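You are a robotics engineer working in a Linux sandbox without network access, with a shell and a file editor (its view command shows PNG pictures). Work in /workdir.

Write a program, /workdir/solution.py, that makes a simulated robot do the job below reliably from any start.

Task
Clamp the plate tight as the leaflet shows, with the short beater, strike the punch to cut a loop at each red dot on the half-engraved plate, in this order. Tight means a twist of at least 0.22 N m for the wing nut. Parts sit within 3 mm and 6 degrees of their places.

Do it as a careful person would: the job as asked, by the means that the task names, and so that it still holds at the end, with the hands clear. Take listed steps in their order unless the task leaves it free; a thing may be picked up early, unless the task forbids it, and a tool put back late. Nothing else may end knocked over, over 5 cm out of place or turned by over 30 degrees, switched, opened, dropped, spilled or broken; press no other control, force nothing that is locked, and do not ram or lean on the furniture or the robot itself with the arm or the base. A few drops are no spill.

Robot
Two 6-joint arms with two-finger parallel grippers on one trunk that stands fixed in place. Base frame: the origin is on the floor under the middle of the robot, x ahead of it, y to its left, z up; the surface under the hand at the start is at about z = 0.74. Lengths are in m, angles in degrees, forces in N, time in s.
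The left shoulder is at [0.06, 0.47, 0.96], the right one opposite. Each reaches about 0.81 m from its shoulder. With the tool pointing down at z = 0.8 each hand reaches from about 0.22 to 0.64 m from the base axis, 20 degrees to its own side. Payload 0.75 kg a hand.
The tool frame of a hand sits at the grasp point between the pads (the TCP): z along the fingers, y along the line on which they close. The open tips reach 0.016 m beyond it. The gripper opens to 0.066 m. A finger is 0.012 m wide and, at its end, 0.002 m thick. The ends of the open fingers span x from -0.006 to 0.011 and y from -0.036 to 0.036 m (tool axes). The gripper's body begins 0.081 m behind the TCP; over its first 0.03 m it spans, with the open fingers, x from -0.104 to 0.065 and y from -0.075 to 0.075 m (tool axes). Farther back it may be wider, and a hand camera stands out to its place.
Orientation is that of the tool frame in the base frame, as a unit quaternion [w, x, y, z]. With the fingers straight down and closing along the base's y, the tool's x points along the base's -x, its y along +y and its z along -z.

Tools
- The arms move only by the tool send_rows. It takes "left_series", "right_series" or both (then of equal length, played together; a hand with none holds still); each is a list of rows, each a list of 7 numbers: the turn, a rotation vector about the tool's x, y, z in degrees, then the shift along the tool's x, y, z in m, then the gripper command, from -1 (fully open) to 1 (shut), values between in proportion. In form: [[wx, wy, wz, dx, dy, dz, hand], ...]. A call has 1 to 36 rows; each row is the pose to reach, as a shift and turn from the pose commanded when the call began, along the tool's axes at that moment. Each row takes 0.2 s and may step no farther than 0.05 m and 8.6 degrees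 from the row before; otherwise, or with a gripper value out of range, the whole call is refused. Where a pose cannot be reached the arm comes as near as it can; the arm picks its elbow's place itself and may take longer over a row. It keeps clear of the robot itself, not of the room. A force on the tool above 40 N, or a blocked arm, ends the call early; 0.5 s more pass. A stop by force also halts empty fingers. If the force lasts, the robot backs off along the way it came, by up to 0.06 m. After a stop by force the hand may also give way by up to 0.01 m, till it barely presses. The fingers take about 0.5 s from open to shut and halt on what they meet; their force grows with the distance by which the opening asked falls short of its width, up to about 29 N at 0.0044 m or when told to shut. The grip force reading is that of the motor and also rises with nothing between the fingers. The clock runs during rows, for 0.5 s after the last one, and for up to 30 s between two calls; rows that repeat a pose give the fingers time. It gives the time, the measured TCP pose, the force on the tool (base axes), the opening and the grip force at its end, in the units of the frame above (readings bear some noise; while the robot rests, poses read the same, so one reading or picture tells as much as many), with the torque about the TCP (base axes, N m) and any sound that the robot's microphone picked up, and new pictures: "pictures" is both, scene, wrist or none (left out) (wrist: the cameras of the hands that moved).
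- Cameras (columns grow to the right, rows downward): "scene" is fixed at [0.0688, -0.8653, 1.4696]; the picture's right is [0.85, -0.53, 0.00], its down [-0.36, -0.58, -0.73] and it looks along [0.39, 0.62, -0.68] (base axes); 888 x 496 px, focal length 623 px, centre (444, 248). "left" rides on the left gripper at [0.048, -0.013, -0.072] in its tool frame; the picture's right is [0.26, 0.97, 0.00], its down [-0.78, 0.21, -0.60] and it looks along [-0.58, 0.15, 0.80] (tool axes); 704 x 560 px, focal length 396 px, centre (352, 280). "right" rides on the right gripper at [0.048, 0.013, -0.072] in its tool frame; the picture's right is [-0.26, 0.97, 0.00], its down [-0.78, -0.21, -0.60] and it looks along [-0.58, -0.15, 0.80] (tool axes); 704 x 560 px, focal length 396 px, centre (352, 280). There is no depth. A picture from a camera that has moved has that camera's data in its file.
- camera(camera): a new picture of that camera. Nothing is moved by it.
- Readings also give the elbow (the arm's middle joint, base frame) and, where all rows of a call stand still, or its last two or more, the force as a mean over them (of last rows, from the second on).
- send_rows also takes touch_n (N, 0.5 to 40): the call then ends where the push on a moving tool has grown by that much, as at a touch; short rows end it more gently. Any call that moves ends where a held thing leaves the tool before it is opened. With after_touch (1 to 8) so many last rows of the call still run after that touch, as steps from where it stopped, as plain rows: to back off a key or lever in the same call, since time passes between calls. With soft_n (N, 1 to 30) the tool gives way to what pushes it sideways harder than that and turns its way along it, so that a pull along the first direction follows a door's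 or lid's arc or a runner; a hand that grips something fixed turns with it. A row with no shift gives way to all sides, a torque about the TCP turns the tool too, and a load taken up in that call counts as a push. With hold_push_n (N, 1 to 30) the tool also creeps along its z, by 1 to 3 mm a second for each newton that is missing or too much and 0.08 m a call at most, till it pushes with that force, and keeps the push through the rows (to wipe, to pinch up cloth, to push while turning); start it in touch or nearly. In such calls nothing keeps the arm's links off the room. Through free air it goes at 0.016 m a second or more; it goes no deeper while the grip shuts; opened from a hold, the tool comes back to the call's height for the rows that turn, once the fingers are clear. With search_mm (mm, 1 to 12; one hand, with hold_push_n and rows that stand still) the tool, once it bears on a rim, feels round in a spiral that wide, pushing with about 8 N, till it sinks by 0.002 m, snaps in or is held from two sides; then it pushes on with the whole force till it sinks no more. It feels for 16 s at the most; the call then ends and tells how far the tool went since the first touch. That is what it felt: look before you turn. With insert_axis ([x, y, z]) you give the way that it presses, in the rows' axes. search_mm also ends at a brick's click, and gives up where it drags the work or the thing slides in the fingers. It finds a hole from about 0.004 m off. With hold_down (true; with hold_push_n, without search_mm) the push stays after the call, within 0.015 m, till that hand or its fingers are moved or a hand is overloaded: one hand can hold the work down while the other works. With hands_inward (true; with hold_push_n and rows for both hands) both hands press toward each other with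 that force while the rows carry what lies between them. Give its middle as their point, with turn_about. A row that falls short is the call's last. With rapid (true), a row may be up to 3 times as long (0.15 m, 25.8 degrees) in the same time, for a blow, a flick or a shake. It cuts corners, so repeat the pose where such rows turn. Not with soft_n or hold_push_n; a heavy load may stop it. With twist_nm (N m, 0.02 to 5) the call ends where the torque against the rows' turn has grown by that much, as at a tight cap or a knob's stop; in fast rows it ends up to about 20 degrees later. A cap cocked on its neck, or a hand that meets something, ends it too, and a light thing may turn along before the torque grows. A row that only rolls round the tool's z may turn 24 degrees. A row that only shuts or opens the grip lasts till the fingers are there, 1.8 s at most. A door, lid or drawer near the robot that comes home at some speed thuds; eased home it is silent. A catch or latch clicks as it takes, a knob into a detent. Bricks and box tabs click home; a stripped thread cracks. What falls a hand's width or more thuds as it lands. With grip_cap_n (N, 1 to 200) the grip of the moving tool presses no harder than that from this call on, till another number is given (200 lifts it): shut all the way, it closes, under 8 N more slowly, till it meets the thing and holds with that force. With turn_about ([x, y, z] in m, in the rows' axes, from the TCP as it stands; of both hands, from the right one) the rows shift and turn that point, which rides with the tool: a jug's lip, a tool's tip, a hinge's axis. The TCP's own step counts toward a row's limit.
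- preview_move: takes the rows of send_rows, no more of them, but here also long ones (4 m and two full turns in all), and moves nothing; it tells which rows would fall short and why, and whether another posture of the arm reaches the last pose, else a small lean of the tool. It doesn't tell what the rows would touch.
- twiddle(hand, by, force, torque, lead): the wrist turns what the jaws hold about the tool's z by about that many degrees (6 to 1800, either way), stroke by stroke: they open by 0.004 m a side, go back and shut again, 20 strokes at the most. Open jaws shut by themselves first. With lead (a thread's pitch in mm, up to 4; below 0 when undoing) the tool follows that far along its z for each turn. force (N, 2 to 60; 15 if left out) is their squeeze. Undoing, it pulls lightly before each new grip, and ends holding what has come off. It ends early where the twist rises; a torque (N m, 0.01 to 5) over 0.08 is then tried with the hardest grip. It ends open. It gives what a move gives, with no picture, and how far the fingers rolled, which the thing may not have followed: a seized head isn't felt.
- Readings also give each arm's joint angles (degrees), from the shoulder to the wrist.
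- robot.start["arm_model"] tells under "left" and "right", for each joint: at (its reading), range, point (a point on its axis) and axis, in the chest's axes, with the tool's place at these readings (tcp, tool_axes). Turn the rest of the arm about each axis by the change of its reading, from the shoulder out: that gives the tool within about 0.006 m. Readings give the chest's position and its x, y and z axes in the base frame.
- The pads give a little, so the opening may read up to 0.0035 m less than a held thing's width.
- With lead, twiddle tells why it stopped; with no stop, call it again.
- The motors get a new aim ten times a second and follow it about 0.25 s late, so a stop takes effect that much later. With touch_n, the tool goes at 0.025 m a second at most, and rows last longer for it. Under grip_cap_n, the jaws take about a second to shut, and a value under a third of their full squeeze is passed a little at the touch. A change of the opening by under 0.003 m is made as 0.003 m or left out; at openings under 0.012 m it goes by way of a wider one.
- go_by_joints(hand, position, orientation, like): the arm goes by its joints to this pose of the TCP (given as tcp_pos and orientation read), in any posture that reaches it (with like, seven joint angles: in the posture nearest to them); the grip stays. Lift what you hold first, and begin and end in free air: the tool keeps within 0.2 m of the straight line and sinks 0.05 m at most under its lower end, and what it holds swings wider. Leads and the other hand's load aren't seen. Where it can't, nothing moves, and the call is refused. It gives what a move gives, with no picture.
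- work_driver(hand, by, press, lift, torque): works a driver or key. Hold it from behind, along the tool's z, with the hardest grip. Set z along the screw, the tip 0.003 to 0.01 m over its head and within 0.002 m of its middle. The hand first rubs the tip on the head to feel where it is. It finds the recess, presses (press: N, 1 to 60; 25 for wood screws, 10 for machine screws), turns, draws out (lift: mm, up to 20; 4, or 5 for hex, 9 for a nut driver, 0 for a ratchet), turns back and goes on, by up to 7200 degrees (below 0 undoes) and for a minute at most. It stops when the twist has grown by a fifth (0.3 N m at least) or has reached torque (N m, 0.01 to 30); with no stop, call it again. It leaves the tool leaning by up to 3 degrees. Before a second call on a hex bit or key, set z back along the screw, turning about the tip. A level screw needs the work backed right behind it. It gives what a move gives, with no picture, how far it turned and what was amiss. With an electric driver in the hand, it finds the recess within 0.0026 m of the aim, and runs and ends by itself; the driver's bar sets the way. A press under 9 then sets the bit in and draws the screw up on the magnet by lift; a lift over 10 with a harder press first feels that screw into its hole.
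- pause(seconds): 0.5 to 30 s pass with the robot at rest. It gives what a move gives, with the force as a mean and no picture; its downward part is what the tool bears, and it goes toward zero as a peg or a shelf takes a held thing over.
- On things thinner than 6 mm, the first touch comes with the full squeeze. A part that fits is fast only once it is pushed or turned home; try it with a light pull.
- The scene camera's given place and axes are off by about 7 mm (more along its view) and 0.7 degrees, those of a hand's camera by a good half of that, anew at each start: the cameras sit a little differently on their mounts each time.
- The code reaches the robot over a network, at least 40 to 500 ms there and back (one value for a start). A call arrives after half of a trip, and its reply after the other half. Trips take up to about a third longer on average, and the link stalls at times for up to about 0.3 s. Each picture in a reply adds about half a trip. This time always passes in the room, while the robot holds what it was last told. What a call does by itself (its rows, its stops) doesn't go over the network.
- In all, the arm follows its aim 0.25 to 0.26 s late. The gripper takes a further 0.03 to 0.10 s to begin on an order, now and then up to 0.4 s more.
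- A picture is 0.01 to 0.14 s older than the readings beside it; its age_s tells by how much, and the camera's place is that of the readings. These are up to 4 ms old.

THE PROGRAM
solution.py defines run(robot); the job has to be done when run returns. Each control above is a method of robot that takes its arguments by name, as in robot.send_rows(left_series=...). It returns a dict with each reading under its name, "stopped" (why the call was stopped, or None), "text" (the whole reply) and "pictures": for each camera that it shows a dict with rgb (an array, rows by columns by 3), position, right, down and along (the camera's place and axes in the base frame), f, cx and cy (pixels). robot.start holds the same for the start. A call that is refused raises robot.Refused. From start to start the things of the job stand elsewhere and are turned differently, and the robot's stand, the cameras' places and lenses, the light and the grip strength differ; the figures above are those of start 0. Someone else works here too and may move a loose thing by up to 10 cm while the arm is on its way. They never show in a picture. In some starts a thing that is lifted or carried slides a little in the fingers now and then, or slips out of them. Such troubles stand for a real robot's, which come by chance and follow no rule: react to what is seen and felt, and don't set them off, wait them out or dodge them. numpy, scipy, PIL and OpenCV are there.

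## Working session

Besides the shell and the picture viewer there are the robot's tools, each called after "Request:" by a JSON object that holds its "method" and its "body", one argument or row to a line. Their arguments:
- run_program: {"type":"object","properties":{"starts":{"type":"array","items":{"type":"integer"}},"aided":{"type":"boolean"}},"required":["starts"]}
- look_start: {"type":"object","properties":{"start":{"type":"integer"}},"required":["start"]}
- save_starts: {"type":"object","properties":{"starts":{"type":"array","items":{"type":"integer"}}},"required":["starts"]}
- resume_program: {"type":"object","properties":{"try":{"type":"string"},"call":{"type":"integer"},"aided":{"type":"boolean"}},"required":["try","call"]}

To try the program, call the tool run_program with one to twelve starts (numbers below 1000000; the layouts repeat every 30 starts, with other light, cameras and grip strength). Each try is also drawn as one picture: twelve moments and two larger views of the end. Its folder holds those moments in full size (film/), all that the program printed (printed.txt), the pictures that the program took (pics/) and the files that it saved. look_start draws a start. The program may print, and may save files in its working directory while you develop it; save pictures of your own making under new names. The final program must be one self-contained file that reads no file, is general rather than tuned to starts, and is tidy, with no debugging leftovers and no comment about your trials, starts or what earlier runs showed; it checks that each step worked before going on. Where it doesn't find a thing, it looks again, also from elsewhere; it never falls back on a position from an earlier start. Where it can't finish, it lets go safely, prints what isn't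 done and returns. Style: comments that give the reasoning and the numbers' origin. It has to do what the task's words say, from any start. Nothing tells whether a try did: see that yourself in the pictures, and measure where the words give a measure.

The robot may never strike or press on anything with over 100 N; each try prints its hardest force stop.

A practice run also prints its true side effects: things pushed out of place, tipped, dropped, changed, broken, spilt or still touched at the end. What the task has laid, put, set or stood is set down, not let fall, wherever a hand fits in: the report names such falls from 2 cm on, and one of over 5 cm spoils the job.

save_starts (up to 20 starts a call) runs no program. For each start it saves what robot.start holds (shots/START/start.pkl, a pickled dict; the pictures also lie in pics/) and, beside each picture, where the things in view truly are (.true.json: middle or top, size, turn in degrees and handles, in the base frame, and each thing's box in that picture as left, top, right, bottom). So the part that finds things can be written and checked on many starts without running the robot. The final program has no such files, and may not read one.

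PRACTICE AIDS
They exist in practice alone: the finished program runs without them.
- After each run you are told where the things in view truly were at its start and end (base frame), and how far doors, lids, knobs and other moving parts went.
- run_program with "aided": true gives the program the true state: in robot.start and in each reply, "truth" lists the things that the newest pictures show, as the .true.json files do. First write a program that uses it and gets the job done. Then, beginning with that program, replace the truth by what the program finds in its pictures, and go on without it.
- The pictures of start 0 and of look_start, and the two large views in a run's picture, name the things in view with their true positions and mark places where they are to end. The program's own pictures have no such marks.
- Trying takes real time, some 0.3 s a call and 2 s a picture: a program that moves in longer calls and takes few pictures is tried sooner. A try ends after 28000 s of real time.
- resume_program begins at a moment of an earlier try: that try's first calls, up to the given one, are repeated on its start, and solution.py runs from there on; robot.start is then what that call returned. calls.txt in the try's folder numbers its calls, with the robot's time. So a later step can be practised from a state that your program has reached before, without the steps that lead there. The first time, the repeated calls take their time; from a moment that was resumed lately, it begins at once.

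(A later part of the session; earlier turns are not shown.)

Request:
{"method": "run_program", "body": {
  "starts": [403,407,409,411,419,421,422,426,429,432]
}}

```text
start 403: the program ran to its end; ended at 3025 s after 1596 calls; force stops 0; side effects: none; picture: runs/089_start403/film.png
truly, at the start (base frame, m): round anvil middle [0.313, 0.175, 0.749], turned -50.0 degrees; leather ring middle [0.565, 0.311, 0.749], turned -117.0 degrees; half-engraved plate middle [0.351, 0.322, 0.754], turned -91.0 degrees; heel post middle [0.555, -0.118, 0.76], turned 40.0 degrees; clamp strap middle [0.412, -0.156, 0.746], turned 111.0 degrees; heel post middle [0.317, -0.271, 0.76], turned -46.0 degrees; clamp strap middle [0.491, -0.244, 0.746], turned -152.0 degrees; heel post middle [0.288, -0.151, 0.76], turned -42.0 degrees; clamp strap middle [0.579, -0.199, 0.746], turned -166.0 degrees; wing nut middle [0.318, -0.095, 0.747], turned -37.0 degrees; wing nut middle [0.631, -0.044, 0.747], turned 136.0 degrees; wing nut middle [0.416, -0.281, 0.747], turned -3.0 degrees; short beater middle [0.652, -0.424, 0.762], turned 50.0 degrees
truly, at the end (base frame, m): leather ring middle [0.456, 0.041, 0.779], turned -139.0 degrees; half-engraved plate middle [0.458, 0.04, 0.796], turned -91.0 degrees; heel post middle [0.387, 0.157, 0.79], turned -16.0 degrees; clamp strap middle [0.562, 0.04, 0.816], turned 2.0 degrees; clamp strap middle [0.402, 0.133, 0.816], turned -59.0 degrees; heel post middle [0.59, 0.04, 0.79], turned 34.0 degrees; clamp strap middle [0.402, -0.053, 0.816], turned -121.0 degrees; wing nut middle [0.401, 0.134, 0.835], turned 29.0 degrees; wing nut middle [0.401, -0.053, 0.835], turned 80.0 degrees; wing nut middle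 [0.563, 0.04, 0.835], turned 89.0 degrees; short beater middle [0.657, -0.419, 0.762], turned 50.0 degrees; teal punch middle [0.559, 0.474, 0.805], turned -30.0 degrees; punch stand middle [0.556, 0.468, 0.761], turned -53.0 degrees
in place: anvil
in place: ring
trouble: the plate is not in the hand
in place: plate
in place: post
in place: post
in place: post
trouble: stopped in row 5 (left hand): the held thing left the tool; the commanded pose is now the measured one
in place: strap
trouble: stopped in row 7 (right hand): the held thing left the tool; the commanded pose is now the measured one
trouble: the fingers do not get round the strap
in place: strap
in place: strap
in place: nut
in place: nut
in place: nut
tight: nut, after 2237 degrees
tight: nut, after 2262 degrees
tight: nut, after 2250 degrees
cut: loop 1
cut: loop 2
cut: loop 3
done

start 407: the program ran to its end; ended at 2460 s after 1289 calls; force stops 0; side effects: none; picture: runs/089_start407/film.png
truly, at the start (base frame, m): round anvil middle [0.463, 0.384, 0.749], turned 162.0 degrees; leather ring middle [0.543, 0.187, 0.749], turned -88.0 degrees; half-engraved plate middle [0.353, 0.203, 0.754], turned 101.0 degrees; heel post middle [0.632, -0.184, 0.76], turned 152.0 degrees; clamp strap middle [0.271, -0.228, 0.746], turned -135.0 degrees; heel post middle [0.455, -0.314, 0.76], turned -22.0 degrees; clamp strap middle [0.528, -0.443, 0.746], turned -149.0 degrees; heel post middle [0.357, -0.415, 0.76], turned 138.0 degrees; clamp strap middle [0.484, -0.366, 0.746], turned 17.0 degrees; wing nut middle [0.57, -0.291, 0.747], turned 2.0 degrees; wing nut middle [0.316, -0.34, 0.747], turned 2.0 degrees; wing nut middle [0.352, -0.267, 0.747], turned 125.0 degrees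; short beater middle [0.448, -0.558, 0.762], turned 160.0 degrees; teal punch middle [0.672, 0.222, 0.806], turned -89.0 degrees
truly, at the end (base frame, m): leather ring middle [0.456, -0.11, 0.779], turned -56.0 degrees; half-engraved plate middle [0.457, -0.112, 0.796], turned -91.0 degrees; heel post middle [0.59, -0.11, 0.79], turned -133.0 degrees; clamp strap middle [0.562, -0.11, 0.816], turned -177.0 degrees; heel post middle [0.387, 0.007, 0.79], turned 110.0 degrees; clamp strap middle [0.401, -0.017, 0.816], turned -57.0 degrees; wing nut middle [0.563, -0.11, 0.835], turned 107.0 degrees; wing nut middle [0.401, -0.017, 0.835], turned 53.0 degrees; short beater middle [0.456, -0.562, 0.762], turned 160.0 degrees
in place: anvil
in place: ring
in place: plate
in place: post
in place: post
in place: post
in place: strap
in place: strap
in place: strap
in place: nut
in place: nut
in place: nut
tight: nut, after 2217 degrees
tight: nut, after 2212 degrees
tight: nut, after 2220 degrees
cut: loop 1
cut: loop 2
cut: loop 3
done

start 409: the program ran to its end; ended at 2466 s after 1397 calls; force stops 0; side effects: none; picture: runs/089_start409/film.png
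truly, at the start (base frame, m): round anvil middle [0.557, 0.473, 0.749], turned -14.0 degrees; leather ring middle [0.601, 0.198, 0.749], turned -87.0 degrees; half-engraved plate middle [0.402, 0.264, 0.754], turned 87.0 degrees; heel post middle [0.325, -0.223, 0.76], turned 94.0 degrees; clamp strap middle [0.457, -0.264, 0.746], turned -24.0 degrees; heel post middle [0.562, -0.288, 0.76], turned -138.0 degrees; clamp strap middle [0.378, -0.262, 0.746], turned 93.0 degrees; heel post middle [0.528, -0.349, 0.76], turned 96.0 degrees; clamp strap middle [0.33, -0.36, 0.746], turned -80.0 degrees; wing nut middle [0.636, -0.33, 0.747], turned -98.0 degrees; wing nut middle [0.456, -0.405, 0.747], turned -55.0 degrees; wing nut middle [0.62, -0.22, 0.747], turned -40.0 degrees; short beater middle [0.434, -0.531, 0.762], turned 31.0 degrees; teal punch middle [0.599, 0.343, 0.806], turned -113.0 degrees
truly, at the end (base frame, m): leather ring middle [0.506, -0.061, 0.779], turned -73.0 degrees; half-engraved plate middle [0.507, -0.062, 0.796], turned -90.0 degrees; clamp strap middle [0.451, 0.033, 0.816], turned 122.0 degrees; heel post middle [0.437, -0.176, 0.79], turned 114.0 degrees; clamp strap middle [0.613, -0.06, 0.816], turned 2.0 degrees; heel post middle [0.64, -0.06, 0.79], turned 146.0 degrees; clamp strap middle [0.45, -0.154, 0.816], turned 60.0 degrees; wing nut middle [0.451, 0.034, 0.835], turned 13.0 degrees; wing nut middle [0.451, -0.154, 0.835], turned 97.0 degrees; wing nut middle [0.613, -0.06, 0.835], turned 31.0 degrees; short beater middle [0.432, -0.532, 0.762], turned 31.0 degrees; teal punch middle [0.607, 0.344, 0.805], turned -106.0 degrees; punch stand middle [0.601, 0.341, 0.761], turned -113.0 degrees
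in place: anvil
in place: ring
in place: plate
in place: post
in place: post
in place: post
in place: strap
trouble: stopped in row 5 (right hand): the held thing left the tool; the commanded pose is now the measured one
in place: strap
in place: strap
in place: nut
in place: nut
in place: nut
tight: nut, after 2236 degrees
tight: nut, after 2262 degrees
tight: nut, after 2250 degrees
cut: loop 1
cut: loop 2
cut: loop 3
done

start 411: the program ran to its end; ended at 2602 s after 1420 calls; force stops 0; side effects: none; picture: runs/089_start411/film.png
truly, at the start (base frame, m): round anvil middle [0.492, 0.383, 0.749], turned 80.0 degrees; leather ring middle [0.615, 0.183, 0.749], turned -90.0 degrees; half-engraved plate middle [0.405, 0.227, 0.754], turned -178.0 degrees; heel post middle [0.392, -0.212, 0.76], turned 90.0 degrees; clamp strap middle [0.634, -0.203, 0.746], turned 23.0 degrees; heel post middle [0.637, -0.257, 0.76], turned 101.0 degrees; clamp strap middle [0.326, -0.432, 0.746], turned -158.0 degrees; heel post middle [0.691, -0.321, 0.76], turned -134.0 degrees; clamp strap middle [0.62, -0.362, 0.746], turned 38.0 degrees; wing nut middle [0.583, -0.297, 0.747], turned -9.0 degrees; wing nut middle [0.743, -0.334, 0.747], turned -100.0 degrees; wing nut middle [0.329, -0.318, 0.747], turned 31.0 degrees; short beater middle [0.471, -0.403, 0.762], turned 106.0 degrees; teal punch middle [0.622, 0.357, 0.806], turned -93.0 degrees
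truly, at the end (base frame, m): leather ring middle [0.505, -0.061, 0.779], turned -83.0 degrees; half-engraved plate middle [0.507, -0.062, 0.796], turned -90.0 degrees; heel post middle [0.64, -0.06, 0.79], turned 132.0 degrees; clamp strap middle [0.452, -0.153, 0.816], turned 61.0 degrees; heel post middle [0.438, 0.057, 0.79], turned 51.0 degrees; clamp strap middle [0.451, 0.033, 0.816], turned -59.0 degrees; heel post middle [0.437, -0.177, 0.79], turned -45.0 degrees; clamp strap middle [0.613, -0.059, 0.816], turned 4.0 degrees; wing nut middle [0.451, -0.154, 0.835], turned 1.0 degrees; wing nut middle [0.613, -0.06, 0.835], turned 55.0 degrees; wing nut middle [0.451, 0.034, 0.835], turned 13.0 degrees; short beater middle [0.472, -0.413, 0.762], turned 105.0 degrees; teal punch middle [0.625, 0.353, 0.805], turned -98.0 degrees; punch stand middle [0.622, 0.359, 0.761], turned -93.0 degrees
in place: anvil
in place: ring
trouble: the plate is not in the hand
in place: plate
in place: post
in place: post
in place: post
in place: strap
in place: strap
in place: strap
in place: nut
in place: nut
in place: nut
tight: nut, after 2234 degrees
tight: nut, after 2260 degrees
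tight: nut, after 2256 degrees
cut: loop 1
cut: loop 2
cut: loop 3
done

start 419: the program ran to its end; ended at 2849 s after 1657 calls; force stops 13, the hardest at 40 N; side effects: chase punch is still touched; picture: runs/089_start419/film.png
truly, at the start (base frame, m): round anvil middle [0.53, 0.397, 0.749], turned -75.0 degrees; leather ring middle [0.576, 0.251, 0.749], turned -89.0 degrees; half-engraved plate middle [0.384, 0.248, 0.754], turned -88.0 degrees; heel post middle [0.5, -0.385, 0.76], turned -132.0 degrees; clamp strap middle [0.465, -0.307, 0.746], turned 90.0 degrees; heel post middle [0.376, -0.166, 0.76], turned 17.0 degrees; clamp strap middle [0.367, -0.328, 0.746], turned 61.0 degrees; heel post middle [0.362, -0.253, 0.76], turned 55.0 degrees; clamp strap middle [0.382, -0.48, 0.746], turned 57.0 degrees; wing nut middle [0.742, -0.369, 0.747], turned 91.0 degrees; wing nut middle [0.654, -0.253, 0.747], turned 74.0 degrees; wing nut middle [0.557, -0.335, 0.747], turned 160.0 degrees; short beater middle [0.682, -0.539, 0.762], turned 172.0 degrees
truly, at the end (base frame, m): leather ring middle [0.505, -0.061, 0.779], turned -69.0 degrees; half-engraved plate middle [0.503, -0.062, 0.796], turned -93.0 degrees; heel post middle [0.64, -0.06, 0.79], turned 150.0 degrees; clamp strap middle [0.613, -0.06, 0.816], turned 3.0 degrees; heel post middle [0.438, 0.057, 0.79], turned 102.0 degrees; clamp strap middle [0.452, 0.033, 0.816], turned 123.0 degrees; wing nut middle [0.451, 0.033, 0.835], turned 51.0 degrees; wing nut middle [0.613, -0.06, 0.835], turned 103.0 degrees; short beater middle [0.658, -0.542, 0.851], turned 168.0 degrees; teal punch middle [0.456, -0.082, 0.868], turned -113.0 degrees; leaflet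 middle [0.82, -0.098, 0.873], turned -97.0 degrees; punch stand middle [0.711, 0.265, 0.761], turned -97.0 degrees
222 degrees
tight: nut, after 2221 degrees
cut: loop 1
cut: loop 2
trouble: stopped in row 13 (right hand): the force on the tool passed its limit at 40 N (the readings are from after the stop); the commanded pose is now the measured one
trouble: stopped in row 8 (right hand): the force on the tool passed its limit at 40 N (the readings are from after the stop); the commanded pose is now the measured one
trouble: stopped in row 9 (right hand): the force on the tool passed its limit at 40 N (the readings are from after the stop); the commanded pose is now the measured one
trouble: stopped in row 9 (right hand): the arm was blocked; the commanded pose is now the measured one
trouble: stopped in row 9 (right hand): the force on the tool passed its limit at 40 N (the readings are from after the stop); the commanded pose is now the measured one
trouble: stopped in row 10 (right hand): the force on the tool passed its limit at 40 N (the readings are from after the stop); the commanded pose is now the measured one
trouble: stopped in row 12 (right hand): the force on the tool passed its limit at 40 N (the readings are from after the stop); the commanded pose is now the measured one
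cut: loop 3
trouble: stopped in row 14 (right hand): the force on the tool passed its limit at 40 N (the readings are from after the stop); the commanded pose is now the measured one
trouble: stopped in row 6 (right hand): the force on the tool passed its limit at 40 N (the readings are from after the stop); the commanded pose is now the measured one
trouble: stopped in row 8 (right hand): the force on the tool passed its limit at 40 N (the readings are from after the stop); the commanded pose is now the measured one
giving up: punch and beater keep slipping or catching
trouble: stopped in row 7 (right hand): the force on the tool passed its limit at 40 N (the readings are from after the stop); the commanded pose is now the measured one
trouble: stopped in row 7 (right hand): the force on the tool passed its limit at 40 N (the readings are from after the stop); the commanded pose is now the measured one
trouble: stopped in row 12 (right hand): the force on the tool passed its limit at 40 N (the readings are from after the stop); the commanded pose is now the measured one
trouble: stopped in row 10 (right hand): the force on the tool passed its limit at 40 N (the readings are from after the stop); the commanded pose is now the measured one
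not done: cut the loops and put the tools back

start 421: the program ran to its end; ended at 2339 s after 1374 calls; force stops 0; side effects: none; picture: runs/089_start421/film.png
truly, at the start (base frame, m): round anvil middle [0.417, 0.453, 0.749], turned -31.0 degrees; leather ring middle [0.619, 0.245, 0.749], turned -95.0 degrees; half-engraved plate middle [0.355, 0.283, 0.754], turned -86.0 degrees; heel post middle [0.444, -0.333, 0.76], turned -159.0 degrees; clamp strap middle [0.611, -0.185, 0.746], turned 166.0 degrees; heel post middle [0.489, -0.391, 0.76], turned -163.0 degrees; clamp strap middle [0.596, -0.394, 0.746], turned 93.0 degrees; heel post middle [0.45, -0.209, 0.76], turned 127.0 degrees; clamp strap middle [0.377, -0.21, 0.746], turned 131.0 degrees; wing nut middle [0.305, -0.162, 0.747], turned 159.0 degrees; wing nut middle [0.539, -0.281, 0.747], turned -21.0 degrees; wing nut middle [0.303, -0.249, 0.747], turned -102.0 degrees; short beater middle [0.439, -0.469, 0.762], turned 7.0 degrees
truly, at the end (base frame, m): leather ring middle [0.456, -0.011, 0.779], turned -117.0 degrees; half-engraved plate middle [0.456, -0.011, 0.796], turned -89.0 degrees; heel post middle [0.59, -0.01, 0.79], turned -98.0 degrees; clamp strap middle [0.401, -0.104, 0.816], turned -120.0 degrees; heel post middle [0.388, 0.107, 0.79], turned -97.0 degrees; clamp strap middle [0.401, 0.083, 0.816], turned 121.0 degrees; heel post middle [0.387, -0.127, 0.79], turned -74.0 degrees; clamp strap middle [0.563, -0.011, 0.816], turned -2.0 degrees; wing nut middle [0.401, -0.104, 0.835], turned 82.0 degrees; wing nut middle [0.563, -0.01, 0.835], turned 7.0 degrees; wing nut middle [0.401, 0.084, 0.835], turned 26.0 degrees; short beater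 middle [0.435, -0.471, 0.762], turned 8.0 degrees; teal punch middle [0.652, 0.386, 0.806], turned -91.0 degrees
trouble: the anvil is not where it was
in place: anvil
in place: ring
in place: plate
in place: post
in place: post
in place: post
in place: strap
in place: strap
in place: strap
in place: nut
in place: nut
in place: nut
tight: nut, after 2325 degrees
tight: nut, after 2247 degrees
tight: nut, after 2257 degrees
cut: loop 1
cut: loop 2
cut: loop 3
done

start 422: the program ran to its end; ended at 2558 s after 1600 calls; force stops 0; side effects: none; picture: runs/089_start422/film.png
truly, at the start (base frame, m): leather ring middle [0.54, 0.205, 0.749], turned -90.0 degrees; half-engraved plate middle [0.358, 0.237, 0.754], turned -94.0 degrees; heel post middle [0.443, -0.325, 0.76], turned 179.0 degrees; clamp strap middle [0.38, -0.388, 0.746], turned -17.0 degrees; heel post middle [0.602, -0.413, 0.76], turned 138.0 degrees; heel post middle [0.521, -0.253, 0.76], turned -28.0 degrees; clamp strap middle [0.651, -0.332, 0.746], turned -176.0 degrees; wing nut middle [0.544, -0.312, 0.747], turned -179.0 degrees; wing nut middle [0.27, 0.029, 0.747], turned -79.0 degrees; wing nut middle [0.401, -0.248, 0.747], turned 142.0 degrees; short beater middle [0.449, -0.521, 0.762], turned -5.0 degrees
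truly, at the end (base frame, m): leather ring middle [0.456, -0.061, 0.779], turned -61.0 degrees; half-engraved plate middle [0.457, -0.061, 0.796], turned -88.0 degrees; clamp strap middle [0.4, 0.034, 0.816], turned -59.0 degrees; heel post middle [0.387, -0.177, 0.79], turned -158.0 degrees; clamp strap middle [0.4, -0.154, 0.816], turned -120.0 degrees; heel post middle [0.387, 0.058, 0.79], turned 2.0 degrees; clamp strap middle [0.564, -0.061, 0.816], turned 178.0 degrees; wing nut middle [0.563, -0.06, 0.835], turned 40.0 degrees; wing nut middle [0.401, 0.034, 0.835], turned -102.0 degrees; wing nut middle [0.401, -0.154, 0.835], turned 62.0 degrees; short beater middle [0.445, -0.522, 0.762], turned -5.0 degrees; teal punch middle [0.654, 0.37, 0.805], turned -114.0 degrees
in place: anvil
in place: ring
in place: plate
in place: post
in place: post
in place: post
in place: strap
in place: strap
in place: strap
in place: nut
in place: nut
in place: nut
tight: nut, after 2289 degrees
tight: nut, after 2264 degrees
tight: nut, after 2270 degrees
cut: loop 1
cut: loop 2
cut: loop 3
done

start 426: the program ran to its end; ended at 2873 s after 1673 calls; force stops 0; side effects: none; picture: runs/089_start426/film.png
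truly, at the start (base frame, m): round anvil middle [0.445, 0.35, 0.749], turned -6.0 degrees; leather ring middle [0.629, 0.227, 0.749], turned -77.0 degrees; half-engraved plate middle [0.407, 0.198, 0.754], turned 102.0 degrees; heel post middle [0.575, -0.353, 0.76], turned -60.0 degrees; clamp strap middle [0.317, -0.164, 0.746], turned -59.0 degrees; heel post middle [0.325, -0.337, 0.76], turned 65.0 degrees; clamp strap middle [0.652, -0.429, 0.746], turned -27.0 degrees; heel post middle [0.352, -0.402, 0.76], turned -8.0 degrees; clamp strap middle [0.606, -0.245, 0.746], turned -66.0 degrees; wing nut middle [0.398, -0.231, 0.747], turned -117.0 degrees; wing nut middle [0.507, -0.345, 0.747], turned 129.0 degrees; wing nut middle [0.497, -0.284, 0.747], turned 28.0 degrees; short beater middle [0.445, -0.573, 0.762], turned 158.0 degrees
truly, at the end (base frame, m): half-engraved plate middle [0.507, -0.062, 0.796], turned -91.0 degrees; heel post middle [0.64, -0.06, 0.79], turned -118.0 degrees; clamp strap middle [0.613, -0.06, 0.816], turned 4.0 degrees; heel post middle [0.438, 0.057, 0.79], turned 122.0 degrees; clamp strap middle [0.451, 0.035, 0.816], turned 121.0 degrees; heel post middle [0.438, -0.177, 0.79], turned 177.0 degrees; clamp strap middle [0.451, -0.153, 0.816], turned 63.0 degrees; wing nut middle [0.613, -0.06, 0.835], turned 47.0 degrees; wing nut middle [0.451, -0.153, 0.835], turned 126.0 degrees; wing nut middle [0.451, 0.034, 0.835], turned 10.0 degrees; short beater middle [0.454, -0.575, 0.762], turned 159.0 degrees; teal punch middle [0.623, 0.365, 0.806], turned -101.0 degrees; punch stand middle [0.62, 0.364, 0.761], turned -94.0 degrees
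trouble: the anvil is not where it was
trouble: the anvil does not go into its place
in place: anvil
in place: ring
in place: plate
in place: post
in place: post
in place: post
in place: strap
in place: strap
in place: strap
in place: nut
in place: nut
in place: nut
tight: nut, after 2217 degrees
tight: nut, after 2263 degrees
tight: nut, after 2221 degrees
cut: loop 1
cut: loop 2
cut: loop 3
done

start 429: the program ran to its end; ended at 2872 s after 1402 calls; force stops 0; side effects: none; picture: runs/089_start429/film.png
truly, at the start (base frame, m): round anvil middle [0.479, 0.43, 0.749], turned -86.0 degrees; leather ring middle [0.593, 0.247, 0.749], turned -87.0 degrees; half-engraved plate middle [0.348, 0.26, 0.754], turned -77.0 degrees; heel post middle [0.545, -0.385, 0.76], turned 84.0 degrees; clamp strap middle [0.501, -0.223, 0.746], turned -21.0 degrees; heel post middle [0.452, -0.298, 0.76], turned 178.0 degrees; clamp strap middle [0.356, -0.233, 0.746], turned -141.0 degrees; heel post middle [0.621, -0.107, 0.76], turned -9.0 degrees; clamp strap middle [0.266, -0.172, 0.746], turned 69.0 degrees; wing nut middle [0.467, -0.373, 0.747], turned -65.0 degrees; wing nut middle [0.297, -0.397, 0.747], turned 81.0 degrees; wing nut middle [0.625, -0.298, 0.747], turned 96.0 degrees; short beater middle [0.381, -0.53, 0.762], turned -27.0 degrees; teal punch middle [0.554, 0.378, 0.806], turned -88.0 degrees
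truly, at the end (base frame, m): leather ring middle [0.455, -0.01, 0.779], turned -102.0 degrees; half-engraved plate middle [0.455, -0.01, 0.796], turned -91.0 degrees; heel post middle [0.388, 0.107, 0.79], turned 150.0 degrees; clamp strap middle [0.562, -0.011, 0.816], turned 5.0 degrees; heel post middle [0.59, -0.01, 0.79], turned -123.0 degrees; clamp strap middle [0.401, -0.103, 0.816], turned -120.0 degrees; heel post middle [0.387, -0.126, 0.79], turned 55.0 degrees; clamp strap middle [0.401, 0.084, 0.816], turned 123.0 degrees; wing nut middle [0.401, 0.083, 0.835], turned 70.0 degrees; wing nut middle [0.563, -0.01, 0.835], turned 82.0 degrees; wing nut middle [0.401, -0.104, 0.835], turned 78.0 degrees; short beater middle [0.38, -0.529, 0.762], turned -27.0 degrees; teal punch middle [0.555, 0.375, 0.805], turned -96.0 degrees; punch stand middle [0.553, 0.382, 0.761], turned -88.0 degrees
in place: anvil
in place: ring
in place: plate
in place: post
in place: post
in place: post
in place: strap
in place: strap
in place: strap
in place: nut
in place: nut
in place: nut
tight: nut, after 2237 degrees
tight: nut, after 2213 degrees
tight: nut, after 2253 degrees
cut: loop 1
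cut: loop 2
cut: loop 3
done

start 432: the program ran to its end; ended at 2377 s after 1264 calls; force stops 0; side effects: none; picture: runs/089_start432/film.png
truly, at the start (base frame, m): round anvil middle [0.47, 0.368, 0.749], turned 10.0 degrees; leather ring middle [0.612, 0.106, 0.749], turned -103.0 degrees; half-engraved plate middle [0.36, 0.136, 0.754], turned -86.0 degrees; heel post middle [0.369, -0.285, 0.76], turned -18.0 degrees; clamp strap middle [0.666, -0.216, 0.746], turned 158.0 degrees; heel post middle [0.558, -0.328, 0.76], turned -113.0 degrees; clamp strap middle [0.501, -0.401, 0.746], turned -18.0 degrees; heel post middle [0.347, -0.405, 0.76], turned 143.0 degrees; clamp strap middle [0.582, -0.472, 0.746], turned -139.0 degrees; wing nut middle [0.617, -0.297, 0.747], turned 44.0 degrees; wing nut middle [0.685, -0.498, 0.747], turned -36.0 degrees; wing nut middle [0.271, -0.371, 0.747], turned -76.0 degrees; short beater middle [0.383, -0.593, 0.762], turned 154.0 degrees
truly, at the end (base frame, m): leather ring middle [0.455, -0.109, 0.779], turned -101.0 degrees; half-engraved plate middle [0.455, -0.109, 0.796], turned -88.0 degrees; heel post middle [0.59, -0.11, 0.79], turned -139.0 degrees; clamp strap middle [0.402, -0.203, 0.816], turned -120.0 degrees; heel post middle [0.388, 0.007, 0.79], turned -10.0 degrees; clamp strap middle [0.401, -0.015, 0.816], turned -60.0 degrees; heel post middle [0.387, -0.226, 0.79], turned -35.0 degrees; clamp strap middle [0.564, -0.109, 0.816], turned -177.0 degrees; wing nut middle [0.401, -0.204, 0.835], turned 88.0 degrees; wing nut middle [0.563, -0.11, 0.835], turned 114.0 degrees; wing nut middle [0.401, -0.016, 0.835], turned 6.0 degrees; short beater middle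 [0.4, -0.605, 0.762], turned 154.0 degrees; teal punch middle [0.628, 0.303, 0.805], turned -59.0 degrees
in place: anvil
in place: ring
in place: plate
in place: post
in place: post
in place: post
in place: strap
in place: strap
in place: strap
in place: nut
in place: nut
in place: nut
tight: nut, after 2212 degrees
tight: nut, after 2260 degrees
tight: nut, after 2251 degrees
cut: loop 1
cut: loop 2
cut: loop 3
done
```

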